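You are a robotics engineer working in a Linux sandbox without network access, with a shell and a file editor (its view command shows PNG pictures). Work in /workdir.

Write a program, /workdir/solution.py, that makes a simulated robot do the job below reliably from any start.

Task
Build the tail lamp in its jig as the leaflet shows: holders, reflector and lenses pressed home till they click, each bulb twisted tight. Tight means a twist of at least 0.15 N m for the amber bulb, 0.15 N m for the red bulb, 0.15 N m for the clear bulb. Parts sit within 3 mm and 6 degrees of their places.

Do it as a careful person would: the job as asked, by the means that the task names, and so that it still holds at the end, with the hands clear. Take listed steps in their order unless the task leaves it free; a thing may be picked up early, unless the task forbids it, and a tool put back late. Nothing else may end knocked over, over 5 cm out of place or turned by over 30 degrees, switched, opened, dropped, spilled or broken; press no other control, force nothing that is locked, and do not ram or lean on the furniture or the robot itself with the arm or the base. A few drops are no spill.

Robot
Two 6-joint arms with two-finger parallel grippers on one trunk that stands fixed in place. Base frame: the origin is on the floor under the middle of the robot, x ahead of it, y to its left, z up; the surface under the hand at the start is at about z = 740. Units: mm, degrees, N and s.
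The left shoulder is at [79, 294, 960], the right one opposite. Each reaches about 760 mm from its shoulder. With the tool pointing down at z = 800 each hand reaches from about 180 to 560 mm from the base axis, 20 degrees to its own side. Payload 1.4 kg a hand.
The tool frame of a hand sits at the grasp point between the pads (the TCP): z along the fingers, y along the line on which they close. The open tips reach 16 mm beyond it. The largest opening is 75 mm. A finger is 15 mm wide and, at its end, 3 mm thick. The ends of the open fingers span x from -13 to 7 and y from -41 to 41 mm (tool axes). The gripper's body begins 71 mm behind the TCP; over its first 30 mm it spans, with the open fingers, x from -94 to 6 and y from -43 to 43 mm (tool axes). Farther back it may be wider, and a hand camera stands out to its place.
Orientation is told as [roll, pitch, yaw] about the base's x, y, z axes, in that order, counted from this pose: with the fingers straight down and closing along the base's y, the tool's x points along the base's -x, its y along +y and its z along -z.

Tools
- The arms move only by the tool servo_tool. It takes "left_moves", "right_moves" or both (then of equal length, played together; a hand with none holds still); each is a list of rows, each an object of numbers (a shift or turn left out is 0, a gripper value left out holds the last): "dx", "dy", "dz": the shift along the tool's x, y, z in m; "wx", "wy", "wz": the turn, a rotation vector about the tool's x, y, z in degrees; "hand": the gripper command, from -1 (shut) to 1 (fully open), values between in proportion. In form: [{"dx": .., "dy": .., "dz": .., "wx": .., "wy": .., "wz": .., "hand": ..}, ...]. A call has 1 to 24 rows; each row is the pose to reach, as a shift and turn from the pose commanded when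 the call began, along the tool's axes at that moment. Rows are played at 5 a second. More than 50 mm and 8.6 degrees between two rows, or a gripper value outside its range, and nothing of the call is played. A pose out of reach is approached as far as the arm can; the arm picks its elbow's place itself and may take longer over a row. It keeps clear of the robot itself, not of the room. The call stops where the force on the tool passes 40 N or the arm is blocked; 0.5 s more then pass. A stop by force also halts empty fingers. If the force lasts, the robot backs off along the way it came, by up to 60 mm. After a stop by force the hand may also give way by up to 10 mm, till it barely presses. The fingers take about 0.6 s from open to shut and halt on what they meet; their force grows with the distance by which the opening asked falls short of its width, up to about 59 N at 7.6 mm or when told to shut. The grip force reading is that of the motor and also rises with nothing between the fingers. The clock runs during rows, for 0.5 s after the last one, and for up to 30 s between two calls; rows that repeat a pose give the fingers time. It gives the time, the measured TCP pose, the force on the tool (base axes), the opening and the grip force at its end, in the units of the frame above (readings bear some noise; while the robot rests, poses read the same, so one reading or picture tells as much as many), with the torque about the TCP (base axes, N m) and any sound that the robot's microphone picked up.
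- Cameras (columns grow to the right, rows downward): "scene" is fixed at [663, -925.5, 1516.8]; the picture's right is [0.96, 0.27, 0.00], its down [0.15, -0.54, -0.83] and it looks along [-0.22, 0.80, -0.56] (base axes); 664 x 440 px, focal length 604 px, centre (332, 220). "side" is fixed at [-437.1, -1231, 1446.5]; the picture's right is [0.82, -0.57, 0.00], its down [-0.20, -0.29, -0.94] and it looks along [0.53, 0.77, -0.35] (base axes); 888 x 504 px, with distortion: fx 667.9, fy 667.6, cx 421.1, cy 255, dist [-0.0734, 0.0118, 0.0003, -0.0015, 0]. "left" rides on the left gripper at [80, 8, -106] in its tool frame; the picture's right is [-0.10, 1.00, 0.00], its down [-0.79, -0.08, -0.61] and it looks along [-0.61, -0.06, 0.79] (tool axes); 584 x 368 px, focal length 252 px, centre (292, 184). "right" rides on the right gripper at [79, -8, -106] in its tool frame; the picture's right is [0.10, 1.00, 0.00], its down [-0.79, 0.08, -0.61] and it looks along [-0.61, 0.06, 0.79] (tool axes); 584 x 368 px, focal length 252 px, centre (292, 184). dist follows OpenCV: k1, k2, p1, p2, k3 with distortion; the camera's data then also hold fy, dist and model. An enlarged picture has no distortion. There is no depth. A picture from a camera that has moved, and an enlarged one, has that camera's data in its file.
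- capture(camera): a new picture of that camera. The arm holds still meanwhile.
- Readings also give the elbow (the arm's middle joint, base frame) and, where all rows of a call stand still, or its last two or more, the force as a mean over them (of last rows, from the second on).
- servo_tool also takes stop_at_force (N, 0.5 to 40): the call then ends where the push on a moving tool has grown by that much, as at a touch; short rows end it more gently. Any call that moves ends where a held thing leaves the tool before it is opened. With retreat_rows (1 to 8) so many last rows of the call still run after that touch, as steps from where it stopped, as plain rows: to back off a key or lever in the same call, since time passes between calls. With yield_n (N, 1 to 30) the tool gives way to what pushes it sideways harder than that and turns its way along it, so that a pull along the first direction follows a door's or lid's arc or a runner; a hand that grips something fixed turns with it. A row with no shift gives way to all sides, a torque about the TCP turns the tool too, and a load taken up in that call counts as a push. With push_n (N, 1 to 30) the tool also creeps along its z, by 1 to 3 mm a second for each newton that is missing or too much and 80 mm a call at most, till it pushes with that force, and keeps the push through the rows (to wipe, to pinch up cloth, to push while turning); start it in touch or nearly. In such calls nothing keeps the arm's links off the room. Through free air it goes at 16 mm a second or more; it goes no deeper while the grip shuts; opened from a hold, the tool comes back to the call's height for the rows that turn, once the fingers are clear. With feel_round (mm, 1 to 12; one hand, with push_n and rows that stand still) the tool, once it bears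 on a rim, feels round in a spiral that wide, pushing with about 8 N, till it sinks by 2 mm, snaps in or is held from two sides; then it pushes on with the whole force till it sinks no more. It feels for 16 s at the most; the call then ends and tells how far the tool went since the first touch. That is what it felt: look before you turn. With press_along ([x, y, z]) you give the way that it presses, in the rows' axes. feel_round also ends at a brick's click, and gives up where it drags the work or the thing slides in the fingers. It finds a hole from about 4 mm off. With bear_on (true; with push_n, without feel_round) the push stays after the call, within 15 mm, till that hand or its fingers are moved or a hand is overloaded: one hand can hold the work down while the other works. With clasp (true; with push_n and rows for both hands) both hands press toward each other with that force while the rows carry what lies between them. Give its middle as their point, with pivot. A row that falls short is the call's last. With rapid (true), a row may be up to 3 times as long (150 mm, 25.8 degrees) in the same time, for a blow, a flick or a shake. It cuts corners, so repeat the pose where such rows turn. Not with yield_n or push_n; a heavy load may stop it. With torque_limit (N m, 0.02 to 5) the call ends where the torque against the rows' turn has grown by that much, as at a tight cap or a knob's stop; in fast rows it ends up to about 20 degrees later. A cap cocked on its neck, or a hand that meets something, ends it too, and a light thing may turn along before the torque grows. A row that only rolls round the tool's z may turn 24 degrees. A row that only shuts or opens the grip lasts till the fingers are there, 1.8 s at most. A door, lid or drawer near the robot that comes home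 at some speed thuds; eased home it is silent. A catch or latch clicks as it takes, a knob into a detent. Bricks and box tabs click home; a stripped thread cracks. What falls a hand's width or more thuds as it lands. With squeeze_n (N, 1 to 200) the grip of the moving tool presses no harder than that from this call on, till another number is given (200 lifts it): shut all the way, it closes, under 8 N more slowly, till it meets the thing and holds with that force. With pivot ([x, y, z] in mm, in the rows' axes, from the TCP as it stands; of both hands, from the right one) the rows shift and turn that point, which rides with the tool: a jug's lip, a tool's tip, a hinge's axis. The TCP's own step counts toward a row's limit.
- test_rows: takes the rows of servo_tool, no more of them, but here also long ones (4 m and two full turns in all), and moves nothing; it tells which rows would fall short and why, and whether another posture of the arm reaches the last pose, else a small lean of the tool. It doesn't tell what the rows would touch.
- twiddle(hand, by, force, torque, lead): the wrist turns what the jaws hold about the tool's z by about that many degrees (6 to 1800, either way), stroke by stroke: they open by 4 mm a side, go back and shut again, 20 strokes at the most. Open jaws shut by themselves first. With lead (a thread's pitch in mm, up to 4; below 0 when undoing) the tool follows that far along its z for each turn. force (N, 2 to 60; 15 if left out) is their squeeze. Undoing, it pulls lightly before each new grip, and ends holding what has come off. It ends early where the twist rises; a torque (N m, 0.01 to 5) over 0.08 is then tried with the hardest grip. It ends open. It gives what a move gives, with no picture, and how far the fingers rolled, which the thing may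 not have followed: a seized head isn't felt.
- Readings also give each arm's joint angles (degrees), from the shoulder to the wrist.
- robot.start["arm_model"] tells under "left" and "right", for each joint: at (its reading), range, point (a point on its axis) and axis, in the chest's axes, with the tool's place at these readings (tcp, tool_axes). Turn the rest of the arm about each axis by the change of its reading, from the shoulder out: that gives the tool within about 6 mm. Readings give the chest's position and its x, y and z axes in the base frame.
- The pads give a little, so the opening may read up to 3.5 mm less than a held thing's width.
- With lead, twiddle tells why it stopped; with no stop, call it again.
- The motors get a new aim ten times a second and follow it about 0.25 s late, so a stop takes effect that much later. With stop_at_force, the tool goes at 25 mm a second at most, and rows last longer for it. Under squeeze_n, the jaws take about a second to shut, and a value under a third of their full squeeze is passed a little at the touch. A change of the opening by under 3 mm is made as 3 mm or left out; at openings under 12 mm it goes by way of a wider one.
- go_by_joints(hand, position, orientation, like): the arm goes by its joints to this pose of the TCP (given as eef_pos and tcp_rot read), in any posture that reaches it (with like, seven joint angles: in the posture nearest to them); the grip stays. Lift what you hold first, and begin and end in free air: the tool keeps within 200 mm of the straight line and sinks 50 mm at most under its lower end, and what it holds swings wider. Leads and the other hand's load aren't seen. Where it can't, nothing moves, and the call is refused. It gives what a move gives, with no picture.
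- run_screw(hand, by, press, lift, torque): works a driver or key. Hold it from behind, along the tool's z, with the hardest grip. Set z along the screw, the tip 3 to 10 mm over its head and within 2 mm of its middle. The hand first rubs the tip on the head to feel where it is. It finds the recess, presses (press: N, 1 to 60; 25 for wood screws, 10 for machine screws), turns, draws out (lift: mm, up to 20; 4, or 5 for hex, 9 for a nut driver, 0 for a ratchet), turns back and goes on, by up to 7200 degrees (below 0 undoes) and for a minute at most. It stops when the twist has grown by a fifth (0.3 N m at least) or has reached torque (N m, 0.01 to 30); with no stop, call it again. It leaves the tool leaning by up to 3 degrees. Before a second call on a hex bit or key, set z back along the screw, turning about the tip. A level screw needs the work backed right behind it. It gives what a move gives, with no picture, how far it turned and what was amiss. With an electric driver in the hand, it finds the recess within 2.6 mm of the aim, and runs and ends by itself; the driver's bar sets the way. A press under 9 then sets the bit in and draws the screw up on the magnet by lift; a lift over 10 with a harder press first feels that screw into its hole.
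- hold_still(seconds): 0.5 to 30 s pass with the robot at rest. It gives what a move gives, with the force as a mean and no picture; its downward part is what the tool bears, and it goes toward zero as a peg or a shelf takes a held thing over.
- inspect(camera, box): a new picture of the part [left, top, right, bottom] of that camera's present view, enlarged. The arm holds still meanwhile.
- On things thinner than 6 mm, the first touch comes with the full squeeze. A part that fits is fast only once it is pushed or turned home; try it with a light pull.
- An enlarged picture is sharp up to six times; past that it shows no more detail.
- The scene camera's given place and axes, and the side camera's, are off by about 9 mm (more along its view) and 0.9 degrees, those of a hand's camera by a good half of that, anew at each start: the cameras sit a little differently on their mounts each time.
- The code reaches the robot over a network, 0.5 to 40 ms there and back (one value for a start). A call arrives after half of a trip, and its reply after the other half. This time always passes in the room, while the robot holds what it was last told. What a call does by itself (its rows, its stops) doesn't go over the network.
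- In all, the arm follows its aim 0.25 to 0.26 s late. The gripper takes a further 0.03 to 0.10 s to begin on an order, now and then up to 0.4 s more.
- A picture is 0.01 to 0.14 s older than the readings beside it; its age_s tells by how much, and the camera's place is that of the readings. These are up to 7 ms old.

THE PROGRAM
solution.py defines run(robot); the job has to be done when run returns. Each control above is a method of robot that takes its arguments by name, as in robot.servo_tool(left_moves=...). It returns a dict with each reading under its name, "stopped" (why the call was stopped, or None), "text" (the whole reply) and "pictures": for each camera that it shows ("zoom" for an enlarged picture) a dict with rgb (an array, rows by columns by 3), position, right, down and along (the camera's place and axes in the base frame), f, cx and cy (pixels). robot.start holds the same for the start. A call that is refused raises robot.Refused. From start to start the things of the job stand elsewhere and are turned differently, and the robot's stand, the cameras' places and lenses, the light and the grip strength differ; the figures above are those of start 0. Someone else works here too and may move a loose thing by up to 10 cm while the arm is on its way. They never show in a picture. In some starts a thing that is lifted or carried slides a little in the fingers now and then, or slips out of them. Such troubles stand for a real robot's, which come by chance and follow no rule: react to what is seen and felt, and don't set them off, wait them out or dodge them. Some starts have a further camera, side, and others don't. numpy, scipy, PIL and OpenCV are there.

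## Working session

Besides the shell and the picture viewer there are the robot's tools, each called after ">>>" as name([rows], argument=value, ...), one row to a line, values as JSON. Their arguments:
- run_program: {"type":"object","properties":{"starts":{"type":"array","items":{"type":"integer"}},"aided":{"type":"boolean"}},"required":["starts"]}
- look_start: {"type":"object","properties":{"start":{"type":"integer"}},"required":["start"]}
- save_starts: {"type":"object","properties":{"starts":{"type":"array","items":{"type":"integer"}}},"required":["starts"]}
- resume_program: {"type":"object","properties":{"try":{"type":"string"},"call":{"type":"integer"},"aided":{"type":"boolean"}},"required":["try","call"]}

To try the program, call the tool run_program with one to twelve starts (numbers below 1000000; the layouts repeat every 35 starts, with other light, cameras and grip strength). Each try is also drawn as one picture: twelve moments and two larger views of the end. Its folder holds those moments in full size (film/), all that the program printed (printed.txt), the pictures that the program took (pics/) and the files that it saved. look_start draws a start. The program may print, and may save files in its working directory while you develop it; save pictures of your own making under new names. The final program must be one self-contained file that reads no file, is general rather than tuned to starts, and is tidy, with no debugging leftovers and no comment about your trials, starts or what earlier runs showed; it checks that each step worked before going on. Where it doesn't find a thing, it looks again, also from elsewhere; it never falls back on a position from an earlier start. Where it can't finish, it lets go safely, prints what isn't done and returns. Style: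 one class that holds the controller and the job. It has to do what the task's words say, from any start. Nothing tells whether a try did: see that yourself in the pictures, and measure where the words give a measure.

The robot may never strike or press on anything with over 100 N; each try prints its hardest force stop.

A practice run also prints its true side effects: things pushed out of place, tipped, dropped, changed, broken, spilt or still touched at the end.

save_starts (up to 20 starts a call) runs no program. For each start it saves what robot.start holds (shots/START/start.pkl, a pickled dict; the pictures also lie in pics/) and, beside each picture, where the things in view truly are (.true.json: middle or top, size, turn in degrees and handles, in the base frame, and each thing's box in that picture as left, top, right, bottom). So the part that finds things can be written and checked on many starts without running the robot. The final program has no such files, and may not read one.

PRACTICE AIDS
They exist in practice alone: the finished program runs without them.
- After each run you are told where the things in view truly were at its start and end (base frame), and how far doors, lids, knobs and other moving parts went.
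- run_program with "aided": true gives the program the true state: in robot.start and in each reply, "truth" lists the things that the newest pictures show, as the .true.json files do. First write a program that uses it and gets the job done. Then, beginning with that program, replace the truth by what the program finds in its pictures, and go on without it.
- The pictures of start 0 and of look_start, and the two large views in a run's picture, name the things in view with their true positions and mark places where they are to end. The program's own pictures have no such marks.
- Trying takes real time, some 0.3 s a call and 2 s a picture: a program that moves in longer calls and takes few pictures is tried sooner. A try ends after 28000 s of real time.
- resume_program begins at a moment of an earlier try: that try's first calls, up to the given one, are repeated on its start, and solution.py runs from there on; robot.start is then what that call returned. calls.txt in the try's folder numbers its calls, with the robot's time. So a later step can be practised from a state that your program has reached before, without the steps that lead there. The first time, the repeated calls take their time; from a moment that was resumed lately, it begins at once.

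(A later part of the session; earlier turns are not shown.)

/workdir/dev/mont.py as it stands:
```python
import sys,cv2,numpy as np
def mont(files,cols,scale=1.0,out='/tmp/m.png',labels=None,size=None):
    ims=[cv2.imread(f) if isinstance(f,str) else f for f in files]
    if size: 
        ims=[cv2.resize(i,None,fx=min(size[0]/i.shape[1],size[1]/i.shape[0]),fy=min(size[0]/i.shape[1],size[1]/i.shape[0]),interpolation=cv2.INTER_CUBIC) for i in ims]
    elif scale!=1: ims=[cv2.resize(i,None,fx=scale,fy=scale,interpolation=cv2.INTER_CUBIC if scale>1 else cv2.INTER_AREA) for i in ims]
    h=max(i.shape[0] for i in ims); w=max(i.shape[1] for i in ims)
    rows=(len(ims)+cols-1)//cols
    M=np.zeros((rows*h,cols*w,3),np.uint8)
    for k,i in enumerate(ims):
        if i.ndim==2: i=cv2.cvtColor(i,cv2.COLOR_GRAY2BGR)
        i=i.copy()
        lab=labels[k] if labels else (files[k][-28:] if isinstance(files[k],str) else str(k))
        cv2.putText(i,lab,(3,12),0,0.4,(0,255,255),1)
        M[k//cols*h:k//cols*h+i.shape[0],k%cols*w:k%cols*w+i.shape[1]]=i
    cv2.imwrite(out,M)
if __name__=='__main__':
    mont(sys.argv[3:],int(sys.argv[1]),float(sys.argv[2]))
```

```bash
cd /workdir && L=runs/025_start0/log.txt; sed -n '/^= install clear bulb -> True/,$p' $L | sed 's/stops so far[^|]*|*//' | grep -E '^=|^ plan|heard|stopped in.*(torque|passed|blocked|40|left the)|refit jig|refit.*lens' | cut -c1-150 | head -90
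```

```text
= install clear bulb -> True #501 t707
 plan reflector right lean-36 cost16.4 final=True to[448.1   1.7 784.6]
= locate reflector -> True #504 t711
 plan reflector right lean-24 cost11.9 final=True to[448.    3.  785.2]
= pick reflector -> True #512 t721
 refit jig q0.58 found0.68 col0.85 n1121 d[-0.8 -1.3 -1.3] rot[-0.3  0.3  0. ] #515 
 refit jig q0.43 found0.55 col0.78 n1031 d[-0.9  2.  -0.8] rot[-0.1  0.3  0.1] #517 
 refit jig q0.41 found0.54 col0.75 n1014 d[-2.4 -2.4  0.9] rot[ 0.2 -0.   0.5] #526 
 refit jig q0.48 found0.63 col0.77 n989 d[-1.5 -0.2  0.1] rot[-0.4  0.5  0.2] #534 
 refit jig q0.42 found0.56 col0.75 n941 d[-1.6 -0.5  0.3] rot[-0.2 -0.2  0.5] #543 
 refit jig q0.39 found0.55 col0.72 n901 d[-2.4  2.9 -1.6] rot[-0.5 -0.2  0.5] #551 
  #564 t776 r2  at[449.3  21.6 780.7] F[-1.4 -4.  15. ] M-0.13 w45.2 g46  stopped in row 2 (right hand): the force on the tool passed its limit at 42 
 refit jig q0.33 found0.48 col0.68 n721 d[-1.  -1.2 -0.9] rot[-0.2  0.2 -0. ] #570 
  #583 t796 r2  at[446.5  23.2 779.9] F[-2.1 -4.1 15.5] M-0.14 w45.4 g46  stopped in row 2 (right hand): the force on the tool passed its limit at 40 
 refit jig q0.31 found0.52 col0.59 n856 d[-0.7 -0.5  0.2] rot[-0.9  0.5 -0.1] #589 
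  #601 t814 r2  at[445.5  29.3 778.7] F[-2.6 -6.1 13.5] M-0.15 w45.2 g46  stopped in row 2 (right hand): the force on the tool passed its limit at 42 
= insert reflector -> True #604 t818
= overhead reflector -> ('left', -12, 0, np.float64(35.1)) #604 t818
 refit jig q0.00 found0.75 col0.00 n682 d[-1.  -2.9 -0.8] rot[-0.6 -0.9 -0.1] #609 
= sight_seated reflector -> None #609 t825
= press_again reflector -> False #609 t825
= install reflector -> False #609 t825
 refit jig q0.19 found0.91 col0.21 n480 d[-0.1 -0.5  0.5] rot[-0.1 -0.1  0.1] #612 
= sight_seated housing -> [-0.7  1.2  0.2  1.5 -0.2 -0.1] #612 t828
= check_housing  -> True #612 t828
 plan reflector left lean-12 cost34.7 final=True to[447.8  10.8 788. ]
= locate reflector -> True #615 t831
 plan reflector left lean-12 cost1.1 final=True to[447.8  10.8 788. ]
= pick reflector -> True #622 t840
 refit jig q0.00 found0.60 col0.00 n374 d[-2.3 -3.5 -0.2] rot[-0.  -0.2 -0.1] #625 
 refit jig q0.00 found0.65 col0.00 n262 d[-2.6 -4.2 -1.3] rot[-0.1 -1.  -0. ] #627 
  #635 t852 l2  at[444.4   8.  786.6] F[-1.3  1.1 24.1] M0.01 w44.8 g47 heard: snap | 
= insert reflector -> True #638 t855
 refit jig q0.19 found0.90 col0.21 n476 d[0.4 0.1 0.6] rot[-0.1 -0.1  0.1] #641 
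= sight_seated housing -> [ 0.2  0.2  0.8  1.5 -0.5 -0.4] #641 t858
= check_housing  -> True #641 t858
= install reflector -> True #641 t858
 plan amber lens left lean0 cost0.2 final=True to[444.7 187.2 811.3]
= locate amber lens -> True #644 t861
 plan amber lens left lean0 cost0.3 final=True to[444.7 187.2 811.3]
 refit amber lens q0.97 found0.98 col0.99 n294 d[ 1.7 -0.1  0.9] rot[-0.8 -0.2 -0. ] #647 true[361.0, 349.0, 768.0] tilt0 mine[361.9 352.2 765.7]
= pick amber lens -> True #651 t870
 refit amber lens q0.84 found0.99 col0.85 n204 d[-0.7 -0.5  0.1] rot[-0.6  0.2  0.2] #654 true[445.0, 186.0, 832.0] tilt2 mine[444.2 186.7 830.5]
 refit jig q0.46 found0.73 col0.63 n1752 d[ 1.7 -0.  -1.3] rot[-0.2  0.   0.1] #654 
 refit amber lens q0.77 found0.99 col0.78 n202 d[-0.  0.  0.] rot[ 0.  -0.1  0.1] #656 true[450.0, 187.0, 807.0] tilt1 mine[449.4 188.  804.8]
 refit jig q0.43 found0.70 col0.62 n1710 d[ 1.5  0.4 -1.5] rot[-0.3  0.2  0.1] #656 
  #663 t883 l2  at[446.7 188.2 807. ] F[ 2.4 -1.6 22.7] M-0.09 w55.2 g46 heard: snap | 
= insert amber lens -> True #666 t886
 refit jig q0.11 found0.89 col0.13 n350 d[ 0.   0.2 -0.7] rot[-0.2 -0.1 -0. ] #669 
= sight_seated housing -> [-0.4 -0.4  0.3  0.9 -0.5 -0.1] #669 t887
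= check_housing  -> True #669 t887
= install amber lens -> True #669 t887
 plan red lens left lean-24 cost2.4 final=True to[445.9 130.3 810.1]
= locate red lens -> True #672 t890
 plan red lens left lean-24 cost2.2 final=True to[445.9 130.3 810.1]
 refit red lens q0.96 found0.97 col0.99 n280 d[-0.9 -0.5 -0.5] rot[-0.1  0.1  0. ] #675 true[571.0, 122.0, 768.0] tilt0 mine[570.8 119.9 767.7]
= pick red lens -> True #679 t897
 refit red lens q0.32 found0.51 col0.62 n138 d[-0.2  5.8  6.3] rot[11.9 -0.3  0.3] #682 true[439.0, 124.0, 839.0] tilt22 mine[438.6 127.1 840. ]
 refit jig q0.49 found0.70 col0.70 n122 d[ 1.4  0.1 -2.2] rot[ 1.1 -0.1  0.3] #682 
 refit red lens q0.20 found0.65 col0.30 n101 d[ 3.9 -6.5  1.3] rot[-0.9  1.1 -1.1] #687 true[446.0, 122.0, 809.0] tilt21 mine[450.3 116.2 806.6]
 refit jig q0.25 found0.37 col0.68 n171 d[-3.1  4.1  1.7] rot[-0.5  0.4 -0.4] #687 
 refit jig q0.24 found0.36 col0.67 n171 d[-3.1  4.3  1.7] rot[-0.5  0.5 -0.4] #688 
= insert red lens -> False #689 t908
= install red lens -> False #689 t908
 plan red lens left lean-24 cost5.9 final=False to[295.    0.4 784.7]
 refit red lens q0.53 found0.58 col0.92 n179 d[-0.6  1.6  0.8] rot[ 0.3 -0.4  1. ] #692 true[306.0, 23.0, 797.0] tilt43 mine[307.   14.8 798. ]
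= set_down red lens -> None #696 t916
 plan red lens left lean-24 cost5.9 final=False to[295.   60.4 784.7]
 refit red lens q0.45 found0.51 col0.88 n177 d[-0.7 -0.  -0. ] rot[0.1 0.  0.1] #699 true[294.0, 67.0, 836.0] tilt37 mine[296.2  59.4 838.2]
= set_down red lens -> None #704 t926
 plan red lens left lean-24 cost5.9 final=False to[295.  -59.6 784.7]
 refit red lens q0.42 found0.51 col0.82 n175 d[-0.7  0.   0. ] rot[-0.  -0.  -0.1] #707 true[297.0, -56.0, 830.0] tilt36 mine[296.1 -64.2 834.2]
= set_down red lens -> None #711 t935
  #713 t939 l14  at[426.  121.9 900. ] F[-2.3  1.3  0.6] M-0.05 w75.0 g0 heard: thud, thud | 
 refit jig q0.18 found0.89 col0.20 n403 d[-0.4 -0.5 -0.2] rot[-0.   0.1 -0.1] #714 
= sight_seated housing -> [-0.3  0.3  0.1  0.5 -0.6 -0. ] #714 t939
= check_housing  -> True #714 t939
 plan red lens left lean-24 cost5.8 final=False to[295.  120.4 784.7]
 refit red lens q0.00 found0.23 col0.00 n264 d[ 0.4 -0.6  0.3] rot[-12.7   0.8  -0.5] #717 true[10.0, 195.0, 74.0] tilt180 mine[297.6 116.4 836.2]
= set_down red lens -> None #721 t949
= install red lens -> False #721 t949
 refit jig q0.11 found0.89 col0.13 n350 d[ 0.2  0.4 -0.2] rot[-0.2 -0.1  0.1] #724 
= sight_seated housing -> [-0.4  0.5  0.1  0.9 -0.7 -0.2] #724 t952
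= check_housing  -> True #724 t952
 plan red lens left lean0 cost0.2 final=True to[446.8 127.4 811.1]
 plan red lens left lean0 cost0.2 final=True to[446.8 127.4 811.1]
= search red lens -> False #770 t976
= locate red lens -> False #770 t976
= install red lens -> False #770 t976
 refit jig q0.10 found0.88 col0.12 n350 d[ 0.5  0.  -0.4] rot[-0.1 -0.2  0.1] #775 
```

```bash
cd /workdir && L=runs/025_start0/log.txt; sed -n '/^= pick reflector -> True #512/,/#536/p' $L | sed 's/stops so far[^|]*|*//' | cut -c1-150; sed -n '/^  #676/,/^  #689/p' $L | grep '^  #' | sed 's/stops so far[^|]*|*//' | cut -c1-150; cd runs/025_start0/ov; python3 /workdir/dev/mont.py 3 0.9 165.png 298.png 517.png 526.png 675.png 682.png
```

```text
= pick reflector -> True #512 t721
  #514 t724 r11  at[447.3   1.3 817.9] F[-0.2 -0.1  0.5] M0.0 w44.9 g29 
 refit reflector q0.53 found0.73 col0.72 n169 d[-0.2  0.4 -2.1] rot[-0.1  0.1  0.1] #515 true[449.0, 7.0, 802.0] tilt2 mine[447.4   6.4 800.7]
 refit jig q0.58 found0.68 col0.85 n1121 d[-0.8 -1.3 -1.3] rot[-0.3  0.3  0. ] #515 
  #516 t725 r4  at[448.1   2.3 795.7] F[ 0.5 -0.4 -0.3] M-0.02 w44.9 g29 
 refit reflector q0.36 found0.49 col0.73 n170 d[-0.5 -3.6  1.9] rot[-0.1  1.7 -0.1] #517 true[450.0, 9.0, 780.0] tilt2 mine[447.8   4.  780.5]
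 refit jig q0.43 found0.55 col0.78 n1031 d[-0.9  2.  -0.8] rot[-0.1  0.3  0.1] #517 
  #518 t727 r3  at[446.2   6.6 791.5] F[-1.8 -2.1  5.9] M0.06 w44.9 g29 
  #519 t728 r3  at[446.8   7.7 791.4] F[-1.1 -3.7  8.4] M0.12 w44.9 g29 
  #520 t729 r3  at[446.8   7.7 791. ] F[-0.3 -3.4 12.2] M0.05 w44.9 g29 
  #521 t730 r3  at[446.7   7.6 790.6] F[-2.8 -4.6 12.3] M0.01 w44.9 g29 
  #522 t731 r5 stop10 at[447.    7.5 791.6] F[-0.6 -1.6  5. ] M0.0 w44.9 g30  stopped in row 4 (right hand): FORCE
  #523 t732 r5 stop10 at[447.    8.6 792. ] F[-3.  -1.1  0. ] M0.01 w44.9 g29  stopped in row 3 (right hand): FORCE
  #524 t734 r3  at[448.3   6.4 793.4] F[0.4 0.6 0.1] M-0.03 w44.9 g29 
  #525 t735 r3  at[447.5   7.6 793.1] F[-0.7  0.2  0.4] M0.01 w44.9 g29 
 refit reflector q0.39 found0.56 col0.71 n171 d[-0.7 -5.5  3.2] rot[ 0.4  2.4 -0.3] #526 true[451.0, 12.0, 778.0] tilt2 mine[446.3   4.  781.2]
 refit jig q0.41 found0.54 col0.75 n1014 d[-2.4 -2.4  0.9] rot[ 0.2 -0.   0.5] #526 
  #527 t736 r3  at[446.7   7.4 791.8] F[ 1.1 -1.7  5. ] M0.01 w44.9 g30 
  #528 t737 r3  at[446.1   7.7 789.8] F[-3.8 -4.5 12.2] M0.0 w44.9 g29 
  #529 t739 r3  at[446.    8.1 789.8] F[-3.4 -6.1 13.6] M0.02 w44.9 g29 
  #530 t740 r3  at[446.    7.9 789.8] F[-3.6 -6.9 13.8] M-0.06 w44.9 g30 
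  #531 t741 r5 stop10 at[446.9   8.  790.8] F[-1.4 -2.4  4.2] M-0.01 w44.9 g29  stopped in row 4 (right hand): FORCE
  #532 t742 r5 stop10 at[446.7   9.  791.3] F[-2.1 -1.1 -0.7] M0.02 w44.9 g29  stopped in row 3 (right hand): FORCE
  #533 t743 r3  at[447.3   8.2 792.3] F[1.1 0.3 0.4] M-0.01 w44.9 g29 
 refit reflector q0.42 found0.63 col0.66 n170 d[-0.2 -3.2  1.8] rot[ 0.2  1.9 -0.7] #534 true[450.0, 14.0, 777.0] tilt3 mine[446.5   2.1 782. ]
 refit jig q0.48 found0.63 col0.77 n989 d[-1.5 -0.2  0.1] rot[-0.4  0.5  0.2] #534 
  #535 t745 r3  at[450.2  10.8 789.8] F[-3.1 -3.   9.7] M-0.03 w44.9 g29 
  #536 t746 r3  at[449.4  12.  788.6] F[-1.  -5.8 18.2] M0.02 w44.9 g29 
  #676 t893 l5  at[566.2 121.6 813.1] F[0.1 0.  0.8] M-0.01 w67.1 g0 
  #677 t895 l8 stop10 at[566.3 121.8 783.6] F[ 0.1 -0.3  0.8] M0.0 w67.1 g0 
  #678 t896 l1 sque30.0 at[566.2 122.2 782.8] F[1.3 0.4 5. ] M0.0 w55.4 g29 
  #679 t897 l3  at[570.3 120.4 844.3] F[ 0.7 -0.3 -1.1] M0.0 w55.4 g29 
  #681 t901 l17  at[439.4 126.3 849.2] F[-2.6 -1.5  7. ] M0.04 w55.4 g29 
  #683 t903 l5  at[445.3 123.7 815.5] F[-1.   2.2 13.1] M-0.13 w55.4 g28 
  #684 t904 l3  at[445.4 122.6 815.1] F[-3.3  2.5 15.7] M-0.15 w55.4 g29 
  #685 t905 l3  at[445.7 122.6 814.8] F[-2.8  2.5 17.2] M-0.03 w55.4 g29 
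  #686 t906 l3  at[446.3 124.  814.3] F[-2.5  1.  20.4] M-0.11 w55.4 g28 
  #689 t908 l2  at[458.8 126.8 851. ] F[-0.7 -2.3 -0.1] M0.05 w55.4 g29 
```

View /tmp/m.png

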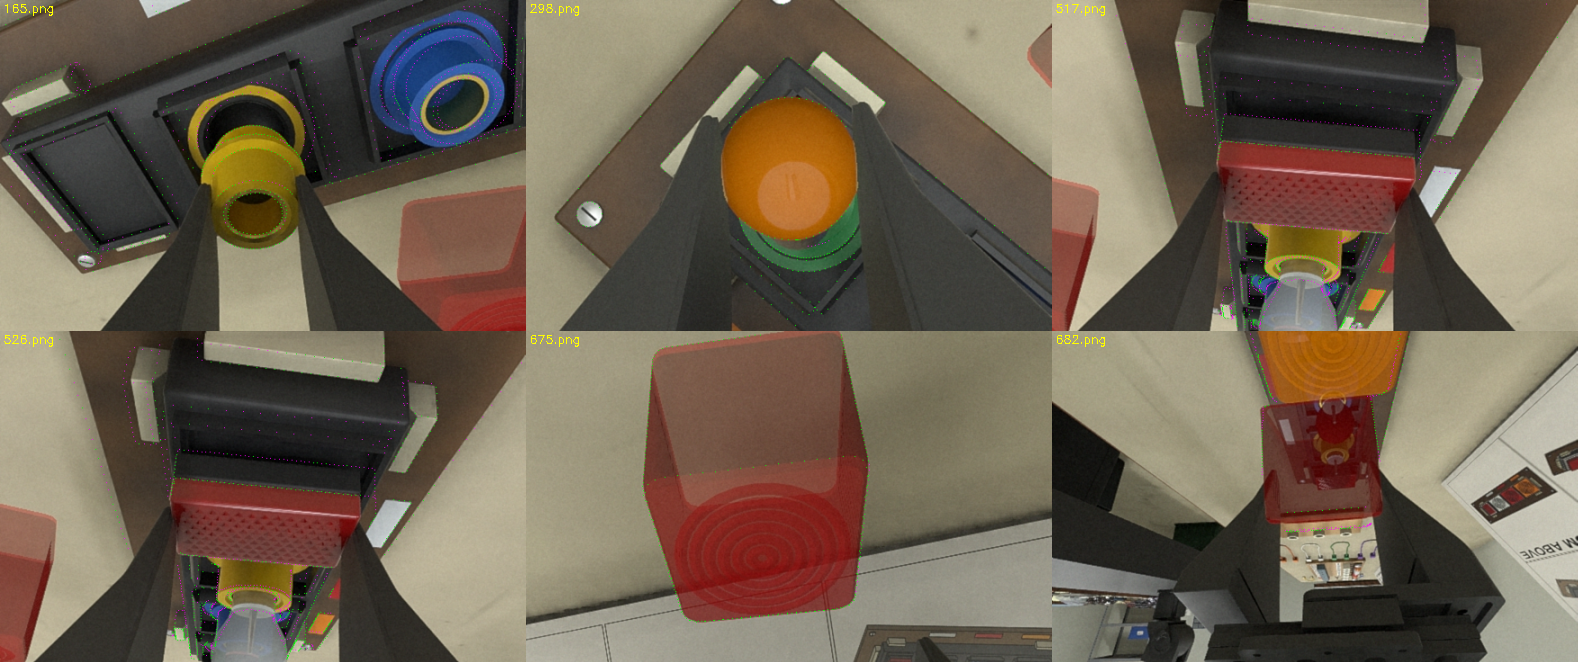

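```bash
cd /workdir; wc -l src/*.py dev/*.py; cat src/00*.py 2>/dev/null; cat src/10_geometry.py
```

```text
   428 src/10_geometry.py
   118 src/15_things.py
   180 src/20_arms.py
   236 src/30_sight.py
    95 src/40_room.py
    95 src/45_plan.py
   106 src/50_survey.py
   138 src/60_handling.py
   133 src/70_seating.py
    78 src/80_job.py
    33 dev/abscal.py
    49 dev/abscal2.py
     3 dev/build.py
     9 dev/colstat.py
    29 dev/devtools.py
    32 dev/evalclose.py
    17 dev/evalfind.py
    43 dev/evalplan.py
    42 dev/fingercal.py
     5 dev/full.py
   111 dev/geo.py
    65 dev/harness.py
    58 dev/jigcal.py
  1607 dev/job.py
    28 dev/kfit.py
    77 dev/kin.py
    10 dev/list.py
    18 dev/mont.py
    65 dev/partcal.py
     5 dev/res.py
    35 dev/shapefit.py
    20 dev/steps.py
  3968 total
"""Builds the tail lamp in its jig: housing, holders, bulbs, reflector, lenses.

Each arm first calibrates itself by looking at the jig.  Parts are found by colour and outline
with the hand cameras, carried with grasps that a small planner picks (by way of the bench where
one grasp will not do), and every step is checked by sound, feel and sight.
Units are mm, degrees and N.  Poses are 4 x 4 matrices in the robot's base frame.
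"""
from itertools import islice
from types import SimpleNamespace as Record

import cv2
import numpy as np
from scipy.spatial import ConvexHull
from scipy.spatial.transform import Rotation

inv, norm = np.linalg.inv, np.linalg.norm


# ---------------------------------------------------------------- rigid motions

def pose(place=(0, 0, 0), axes=np.eye(3)):
    place, axes = np.asarray(place, float), np.asarray(axes, float)
    T = np.zeros(np.broadcast_shapes(place.shape[:-1], axes.shape[:-2]) + (4, 4))
    T[..., :3, :3], T[..., :3, 3], T[..., 3, 3] = axes, place, 1
    return T


def shift(x=0, y=0, z=0):
    return pose((x, y, z))


def about(axis, degrees):
    """Rotation matrices about x, y or z (0, 1, 2)."""
    angle = np.radians(degrees)
    R = np.zeros(np.shape(angle) + (3, 3))
    i, j = (axis + 1) % 3, (axis + 2) % 3
    R[..., axis, axis] = 1
    R[..., i, i] = R[..., j, j] = np.cos(angle)
    R[..., j, i], R[..., i, j] = np.sin(angle), -np.sin(angle)
    return R


def turn(axis, degrees):
    return pose(axes=about(axis, degrees))


def step(d):
    """The pose for a shift d[:3] and a rotation vector d[3:]."""
    d = np.asarray(d, float)
    axes = Rotation.from_rotvec(d[..., 3:].reshape(-1, 3), degrees=True).as_matrix()
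    return pose(d[..., :3], axes.reshape(d.shape[:-1] + (3, 3)))


def between(A, B):
    """The step that leads from pose A to pose B, in A's axes."""
    D = inv(A) @ B
    spin = Rotation.from_matrix(D[..., :3, :3].reshape(-1, 3, 3)).as_rotvec(degrees=True)
    return np.concatenate([D[..., :3, 3], spin.reshape(D.shape[:-2] + (3,))], -1)


def subdivide(start, poses, stride, angle):
    """The poses with as many more between them as keep each step within a stride and an angle."""
    out = []
    for A, B in zip([start, *poses], poses):
        d = between(A, B)
        n = max(1, int(np.ceil(max(norm(d[:3]) / stride, norm(d[3:]) / angle))))
        out += [A @ step(d * k / n) for k in range(1, n + 1)]
    return out


def carried(T, point=(0, 0, 0)):
    """The matrix that turns a small step of a frame's child T into the same step of the frame."""
    R, (x, y, z) = T[:3, :3], T[:3, 3] - point
    lever = np.radians([[0, -z, y], [z, 0, -x], [-y, x, 0]])
    return np.block([[R, lever @ R], [np.zeros((3, 3)), R]])


def apply(T, points):
    return np.asarray(points, float) @ np.swapaxes(T[..., :3, :3], -1, -2) + (
        T[:3, 3] if T.ndim == 2 else T[..., None, :3, 3])


def unit(v):
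    return np.asarray(v, float) / np.maximum(norm(v, axis=-1, keepdims=True), 1e-9)


def angle_between(a, b):
    return np.degrees(np.arccos(np.clip((unit(a) * unit(b)).sum(-1), -1, 1)))


def ramp(value, zero, one):
    return np.clip((value - zero) / (one - zero), 0, 1)


# ---------------------------------------------------------------- shapes
# A shape is a set of convex solids with sample points along their edges.  A row of `edges` holds
# the point, the tangent, the normals of both faces, the outward direction, the colour step that
# is expected toward the inside (zero: any) and 0, 1 or 2 for outline only, crease or paint.

ANY, BRIGHT, DARK = (0, 0, 0), (.33, .33, .33), (-.33, -.33, -.33)
CUE = {"green": (-.7, 1, -.3), "blue": (-.7, -.2, .9), "yellow": (.45, .45, -.9),
       "amber": (.8, 0, -.8), "red": (.8, -.5, -.3), "clear": (-1, -.2, 1.3), "white": BRIGHT}


def ring(radius, z, x=0, y=0, n=40):
    a = np.arange(n) * 2 * np.pi / n
    return np.c_[x + radius * np.cos(a), y + radius * np.sin(a), np.full(n, z)]


def rect(half_x, half_y, z, x=0, y=0, radius=0):
    corners = []
    for k, (sx, sy) in enumerate(((1, 1), (-1, 1), (-1, -1), (1, -1))):
        for a in np.radians(90 * k + np.array([0, 30, 60, 90] if radius else [0])):
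            corners.append((x + sx * (half_x - radius) + radius * np.cos(a),
                            y + sy * (half_y - radius) + radius * np.sin(a), z))
    return np.array(corners)


def edge_rows(a, b, gap, normals, outward, cue, kind):
    n = max(1, round(norm(b - a) / gap))
    points = a + (b - a) * (np.arange(n)[:, None] + .5) / n
    return np.c_[points, np.tile(np.r_[unit(b - a), normals, outward, cue, kind], (n, 1))]


def solid(outlines, colour=None, cue=ANY, creases=False, gap=2.):
    corners = np.vstack(outlines)
    hull = ConvexHull(corners)
    normals, rows = hull.equations[:, :3], []
    for f, neighbours in enumerate(hull.neighbors):
        for k, g in enumerate(neighbours):
            flat = normals[f] @ normals[g]
            if g > f and flat < .9998:
                a, b = corners[np.delete(hull.simplices[f], k)]
                rows.append(edge_rows(a, b, gap, np.r_[normals[f], normals[g]],
                                      unit(normals[f] + normals[g]), cue, creases and flat < .85))
    body = Record(corners=corners, planes=np.unique(hull.equations.round(4), axis=0), colour=colour)
    return Record(edges=np.vstack(rows), solids=[body], patches=[body])


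def paint(outline, colour=None, cue=ANY, gap=2., up=(0, 0, 1)):
    rows = [edge_rows(a, b, gap, np.r_[up, up], np.cross(unit(b - a), (0, 0, 1)), cue, 2)
            for a, b in zip(outline, np.roll(outline, -1, 0))]
    patches = [Record(corners=outline, colour=colour)] if colour else []
    return Record(edges=np.vstack(rows), solids=[], patches=patches)


def join(*shapes):
    return Record(edges=np.vstack([s.edges for s in shapes]),
                  solids=[b for s in shapes for b in s.solids],
                  patches=[b for s in shapes for b in s.patches])


def moved(shape, T):
    """A shape's edges and solids in the axes in which it lies at T."""
    E, R = shape.edges.copy(), T[:3, :3]
    E[:, :3], E[:, 3:15] = apply(T, E[:, :3]), (E[:, 3:15].reshape(-1, 4, 3) @ R.T).reshape(-1, 12)
    solids = [Record(corners=apply(T, b.corners), planes=b.planes @ inv(T), colour=b.colour) for b in shape.solids]
    return Record(edges=E, solids=solids, patches=solids)


def hidden(eye, points, solids, margin=.3):
    """Which points have one of the solids between them and the eye."""
    out = np.zeros(len(points), bool)
    for body in solids:
        a = body.planes[:, :3] @ eye + body.planes[:, 3] + margin
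        b = points @ body.planes[:, :3].T + body.planes[:, 3] + margin
        t = a / np.where(np.abs(a - b) < 1e-9, 1e-9, a - b)
        enter = np.where((a > 0) & (b <= 0), t, 0).max(1)
        leave = np.where((a <= 0) & (b > 0), t, 1).min(1)
        out |= ~((a > 0) & (b > 0)).any(1) & (enter < leave)
    return out


# Jig and housing share their axes: x runs from the amber end to the reflector, z is up.
BENCH_Z, JIG_TOP, BOARD_TOP = 740., 8., 10.
BENCH_X, BENCH_Y = (-520., 560.), (-256., 425.)
SOCKET_X = (-86., -24., 38.)
HOLDER_COLOURS, LAMP_COLOURS = ("green", "blue", "yellow"), ("amber", "red", "clear")
DECK, REFLECTOR_X, BORE = 17.3, 94., 12.
FLANGE, HOLDER_TOP, GLOBE_Z, GLOBE_R, LENS_TOP, REFLECTOR_TOP = 12., 30., 34., 12.63, 57., 13.8


def jig_shape():
    parts = [solid([rect(144.3, 54.7, z) for z in (0, -7.6)], "brown", DARK, gap=5)]
    profile = ((0, 0), (6.6, 0), (10.7, 1.5))
    for a in (-1, 1):
        parts.append(solid([rect(4.05 - c, 20.1, z, a * (122.85 + c)) for z, c in profile], "pale", BRIGHT, True))
        for b in (-1, 1):
            parts.append(solid([rect(12.05, 4.05 - c, z, a * 100.05, b * (33.75 + c)) for z, c in profile],
                               "pale", BRIGHT, True))
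            parts.append(solid([ring(3.9, z, a * 136.05, b * 46.05, 12) for z in (0, 1.3)], "pale", BRIGHT))
    for x, colour in zip(SOCKET_X, ("amber", "red", "white")):
        parts.append(paint(rect(18.2, 4.7, 0, x - .1, -46.5), colour, CUE[colour]))
    return join(*parts)


def housing_shape():
    parts = [solid([rect(117.8, 28.8, z) for z in (0, DECK - .3)], "black", DARK, gap=3)]
    for x, colour in zip(SOCKET_X, HOLDER_COLOURS):
        parts.append(paint(ring(19.9, DECK, x), colour, CUE[colour]))
        parts.append(paint(ring(16.75, DECK, x), "black", -np.array(CUE[colour])))
        wall = np.vstack([rect(1.7, 21.2, DECK, 22.7), rect(.95, 21.2, 23, 21.95)])
        parts += [solid([wall @ about(2, 90 * k).T + (x, 0, 0)], gap=4) for k in range(4)]
    for s in (-1, 1):
        parts.append(solid([rect(.8, 26.6, z, REFLECTOR_X + s * 17.7) for z in (DECK, 21.1)], gap=4))
        parts.append(solid([rect(16.9, .8, z, REFLECTOR_X, s * 25.8) for z in (DECK, 21.1)], gap=4))
    return join(*parts)


def holder_shape(colour):
    cue = CUE[colour]
    return join(solid([ring(11.1, 0), ring(12.82, 1.55), ring(12.82, FLANGE)], colour, cue, gap=1),
                solid([ring(16, FLANGE), ring(16, FLANGE + 2.5)], colour, cue, gap=1),
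                solid([ring(12.82, FLANGE + 2.5), ring(12.82, HOLDER_TOP)], colour, cue, True, 1),
                paint(ring(9, HOLDER_TOP - 1), gap=1), paint(ring(7.8, HOLDER_TOP - 1), "bore", DARK, 1))


def bulb_shape(colour):
    glass = ((7, 18.4), (10.2, 26), (12.05, 30), (GLOBE_R, GLOBE_Z), (12.1, 38), (10.3, 42), (7.4, 45), (1, 46.95))
    return join(solid([ring(5.9, 0), ring(7.5, 1.6), ring(7.5, 18.4)], "metal", gap=1),
                solid([ring(r, z, n=32) for r, z in glass], colour, CUE[colour], gap=1))


def lens_shape(colour):
    outlines = [rect(half, half, z, radius=4.7) for half, z in ((28, 0), (28, 55), (26.1, LENS_TOP))]
    return join(solid(outlines, colour + " glass", CUE[colour], gap=1.5),
                paint(rect(27.5, 27.5, 55.8, radius=4.7), None, CUE[colour], 3))


def reflector_shape():
    top = [rect(15 - c, 22.8 - c, z) for z, c in ((7.6, 0), (REFLECTOR_TOP - 1.5, 0), (REFLECTOR_TOP, 1.5))]
    return join(solid([rect(15, 22.8, z) for z in (0, 7.6)], "black", DARK, gap=1), solid(top, "red", CUE["red"], gap=1))


def board_shape():
    sockets = [solid([ring(13, z, 30, y, 24) for z in (BOARD_TOP, 22)], "pale", BRIGHT) for y in (-60, 0, 60)]
    return join(solid([rect(65, 95, z) for z in (0, BOARD_TOP)], "wood", (.6, 0, -.8), gap=5), *sockets)


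def leaflet_shape():
    """The leaning card; its origin is the middle of its lower edge."""
    return solid([rect(210, 1, 0), rect(210, 1, 265, 0, 186)], "white", (0, 0, .7), gap=8)


def finger_shape(width):
    """The fingers as the hand's own camera sees them, in the tool's axes."""
    sections = ((16, -4.2, 6.1, 2.95), (1.1, -17.9, 5.7, 5.85), (-11, -27, 5.8, 8), (-45, -55, 5.4, 22.5))
    parts = []
    for s in (-1, 1):
        for pair in zip(sections, sections[1:]):
            parts.append(solid([[(back, s * width / 2, z), (front, s * width / 2, z),
                                 (front, s * (width / 2 + thick), z),
                                 (max(back, front - 12), s * (width / 2 + thick), z)]
                                for z, back, front, thick in pair], cue=DARK, gap=1))
    shape = join(*parts)
    E = shape.edges
    lengthwise, outer = np.abs(E[:, 5]) > .2, np.abs(E[:, 1]) > width / 2 + 1
    shape.edges = E[(lengthwise & outer) | (E[:, 2] > 15)]
    shape.edges[:, :3] = apply(inv(step((-.3, 0, 1.4, 0, .7, 0))), shape.edges[:, :3])
    shape.solids = []
    return shape


# ---------------------------------------------------------------- the arms

SIDE = {"left": 1, "right": -1}
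DOWN = np.diag([-1., 1, -1])
UPPER_ARM, FOREARM, WRIST_DROP, WRIST_TO_TCP = 264., np.array([245., 0, 60]), 74., np.array([44., 0, 166.3])
JOINT_LOW = np.array([-100., -60, 24, -88, 2, -118])
JOINT_HIGH = np.array([100., 118, 160, 88, 178, 118])
FRICTION = np.array([.04, .3, .16, .38, .4, .4])
STIFFNESS, FLEX = np.array([6.5, 6.5, 6.5, .35, .33, .3]), .14
JOINT_SPREAD, MOUNT_SPREAD = (.6, .6, 1.2, 3, 2.5, 3), (3.5, 3.5, 7, .5, .5, .5)
FULL_OPEN, JAW_GAP, PAD = 75., 5.5, np.array([-1.5, 0, 8])
HOVER, REGRASP, HOPELESS = 60., 5., 80.
SQUEEZE, FIRM, BEARING, TORQUE = 30., 50., 18., .18
CELL, MAP_CORNER, MAP_CELLS = 2., np.array([0., -800.]), (520, 800)


def under(chart, points):
    """The values of a chart of the bench under some points."""
    cell = np.clip((points[..., :2] - MAP_CORNER) / CELL, 0, np.array(MAP_CELLS) - 1).astype(int)
    return chart[cell[..., 0], cell[..., 1]]


def arm_links(hand, shoulder, q):
    """The tool's pose, the elbow, the forearm's end and the wrist's axes at joint angles q."""
    s = SIDE[hand]
    swing = about(2, -s * q[..., 0])
    upper = swing @ about(1, q[..., 1])
    fore = upper @ about(1, q[..., 2] - 90)
    wrist = fore @ about(1, q[..., 3] - 90)
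    axes = wrist @ about(0, s * (q[..., 4] - 90)) @ about(2, s * q[..., 5]) @ DOWN
    elbow = shoulder + 20 * swing[..., 0] + UPPER_ARM * upper[..., 2]
    end = elbow + fore @ FOREARM
    return pose(end - WRIST_DROP * wrist[..., 2] + axes @ WRIST_TO_TCP, axes), elbow, end, wrist


def arm_joints(hand, shoulder, T):
    """The joint angles for tool poses T; an elbow angle of about 14 tells that it is too far."""
    s, axes = SIDE[hand], T[..., :3, :3]
    centre = T[..., :3, 3] - axes @ WRIST_TO_TCP - shoulder
    swing = np.degrees(np.arctan2(centre[..., 1], centre[..., 0]))
    M = about(2, -swing) @ axes @ DOWN
    pitch = np.arctan2(M[..., 0, 2], M[..., 2, 2])
    out = norm(centre[..., :2], axis=-1) - 20 + WRIST_DROP * np.sin(pitch)
    up = centre[..., 2] + WRIST_DROP * np.cos(pitch)
    span, fore = np.hypot(out, up), norm(FOREARM)
    lean = np.arccos(np.clip((UPPER_ARM ** 2 + span ** 2 - fore ** 2) / (2 * UPPER_ARM * span), -1, 1))
    bend = np.arccos(np.clip((span ** 2 - UPPER_ARM ** 2 - fore ** 2) / (2 * UPPER_ARM * fore), -1, 1))
    q2 = np.degrees(np.arctan2(out, up) - lean)
    q3 = np.degrees(bend + np.arctan2(FOREARM[2], FOREARM[0]))
    return np.stack([-s * swing, q2, q3, np.degrees(pitch) - q2 - q3 + 180,
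                     90 - s * np.degrees(np.arcsin(np.clip(M[..., 1, 2], -1, 1))),
                     s * np.degrees(np.arctan2(M[..., 1, 0], M[..., 1, 1]))], -1)


def camera_mount(hand):
    s = SIDE[hand]
    axes = Rotation.from_matrix([[-.0975 * s, -.787, -.6092], [.9952, -.077 * s, -.0597 * s], [0, -.6121, .7908]])
    return pose((79.45, 7.8 * s, -107.2), axes.as_matrix())


def hand_points(width):
    """Points on the outside of the fingers, the gripper and its camera, in the tool's axes."""
    points = []
    for z, back, thick in ((16, -4.5, 3), (11, -9.5, 4), (6, -14, 5), (0, -20, 6), (-11, -33, 8), (-23, -52, 14),
                           (-35, -70, 20), (-47, -86, 25), (-60, -94, 26)):
        for x in np.linspace(back, 6.2, int((6 - back) / (8 if z > 0 else 20)) + 2):
            points += [(x, s * (width / 2 + y), z) for s in (-1, 1) for y in (0, thick)]
    points += [(x, y, -72) for x in (-94, -60, -28, 6) for y in np.linspace(-56, 56, 8)]
    points += [(x, y, -100) for x in (-94, 6) for y in (-45, -15, 15, 45)]
    points += [(x, 0, -110) for x in (25, 40, 55)]
    cube = np.array([(x, y, z) for x in (-15, 15) for y in (-22, 0, 22) for z in (-15, 15)])
    return np.vstack([points, cube @ about(1, -37).T + (88, 0, -118)])


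HAND_CORNERS = np.vstack([hand_points(0)[-12:], rect(50, 58, -66, -44), rect(50, 45, -100, -44)])


# ---------------------------------------------------------------- pictures

def project(view, points):
    """Pixels of points that are given in the camera's axes."""
    return points[..., :2] / np.maximum(points[..., 2:], 1) * view.f + view.centre


def pixels(view, T, points):
    return project(view, apply(inv(view.T) @ T, points))


def on_plane(view, pixel, z):
    ray = view.T[:3, :3] @ np.r_[(np.asarray(pixel) - view.centre) / view.f, 1]
    return view.T[:3, 3] + ray * (z - view.T[2, 3]) / min(ray[2], -1e-3)


def fill(image, outline, value=1):
    hull = cv2.convexHull((np.clip(outline, -4000, 4000) * 8).astype(np.int32))
    cv2.fillConvexPoly(image, hull, value, cv2.LINE_8, 3)


def visible_edges(view, shape, T, mask):
    """The shape's edge samples that show when it lies at T in the camera's axes."""
    E, eye = shape.edges, inv(T)[:3, 3]
    sight = unit(eye - E[:, :3])
    facing1, facing2 = (sight * E[:, 6:9]).sum(1), (sight * E[:, 9:12]).sum(1)
    outline = (facing1 > 0) != (facing2 > 0)
    keep = outline | ((np.minimum(facing1, facing2) > .12) & (E[:, 18] > 0))
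    E, outline = E[keep], outline[keep]
    X = apply(T, E[:, :3])
    u = project(view, X)
    keep = (X[:, 2] > 30) & (u > 3).all(1) & (u < view.size - 4).all(1)
    column, row = u[keep].round().astype(int).T
    keep[keep] = ~mask[row, column]
    keep[keep] = ~hidden(eye, E[keep, :3] + 1.3 * E[keep, 6:9] * (E[keep, 18:] > 1), shape.solids)
    E, X, u, outline = E[keep], X[keep], u[keep], outline[keep]
    if len({body.colour for body in shape.solids}) == 1:
        outline &= ~hidden(eye, 2 * E[:, :3] - eye, shape.solids)
    tangent = project(view, X + E[:, 3:6] @ T[:3, :3].T * .1) - u
    outward = project(view, X + E[:, 12:15] @ T[:3, :3].T * .1) - u
    normal = unit(tangent[:, ::-1] * (1, -1))
    normal *= np.where((normal * outward).sum(1) < 0, -1, 1)[:, None]
    return E[:, :3], u, normal, E[:, 15:18] * (outline | (E[:, 18] > 1))[:, None]


def nearest_edges(view, u, normal, cue, reach):
    """How far along each normal the picture has a fitting edge, and how strong it is."""
    s = np.arange(-reach - 2, reach + 2.01)
    line = u[:, None] + s[None, :, None] * normal[:, None]
    across = (normal[:, ::-1] * (1, -1))[:, None]
    profile = sum(cv2.remap(view.smooth, (line + k * across).astype(np.float32), None, cv2.INTER_LINEAR,
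                            borderMode=cv2.BORDER_REPLICATE) for k in (-1.2, 0, 1.2)) / 3
    slope = (profile[:, :-2] - profile[:, 2:]) / 2
    r = np.where(cue.any(1)[:, None], (slope * cue[:, None]).sum(2), np.sqrt((slope ** 2).mean(2)))
    peak = (r[:, 1:-1] >= r[:, :-2]) & (r[:, 1:-1] > r[:, 2:])
    merit = peak * np.sqrt(np.maximum(r[:, 1:-1], 0)) * np.exp(-.5 * (s[2:-2] / reach) ** 2)
    k, j = merit.argmax(1) + 1, np.arange(len(u))
    a, b, c = r[j, k - 1], r[j, k], r[j, k + 1]
    offset = s[k + 1] + np.clip(.5 * (a - c) / np.minimum(a - 2 * b + c, -1e-6), -.5, .5)
    return offset, b * (merit.max(1) > 0)


def fit_edges(view, shape, T, cov, reach, mask, start=None):
    """Moves a shape, expected at T with covariance cov, onto the picture's edges.

    Gives its pose, the picture's information about it and the share of its edges that were found."""
    expected = inv(view.T) @ T
    T, stiffness = expected if start is None else inv(view.T) @ start, inv(cov)
    finest = 2 + view.f / 700
    for reach in np.geomspace(max(reach, finest), finest, 5).round().astype(int):
        X, u, normal, cue = visible_edges(view, shape, T, mask)
        if len(X) < 15:
            return None
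        offset, strength = nearest_edges(view, u, normal, cue, reach)
        target, trust = u + offset[:, None] * normal, ramp(strength, .7, 3.5)
        # Neighbouring samples share their errors, so many of them count as no more than sixty.
        share = min(1., 60 / len(X)) / (.3 + view.f / 2500) ** 2
        for scale in reach / np.array([1.5, 2, 2.5, 2.5]):
            Y = apply(T, X)
            miss = ((target - project(view, Y)) * normal).sum(1)
            g = np.c_[normal, -(normal * Y[:, :2]).sum(1) / Y[:, 2]] / Y[:, 2:] * view.f @ T[:3, :3]
            J = np.c_[g, np.radians(np.cross(X, g))]
            weight = share * trust / (1 + (miss / scale) ** 2) ** 2
            information = J.T @ (J * weight[:, None])
            T = T @ step(np.linalg.solve(information + stiffness,
                                         J.T @ (weight * miss) + stiffness @ between(T, expected)))
    found = (np.abs(miss) < finest * .55) & (trust > .15)
    return Record(T=view.T @ T, information=information, found=found.mean(), count=len(X), points=X, hits=found)
```

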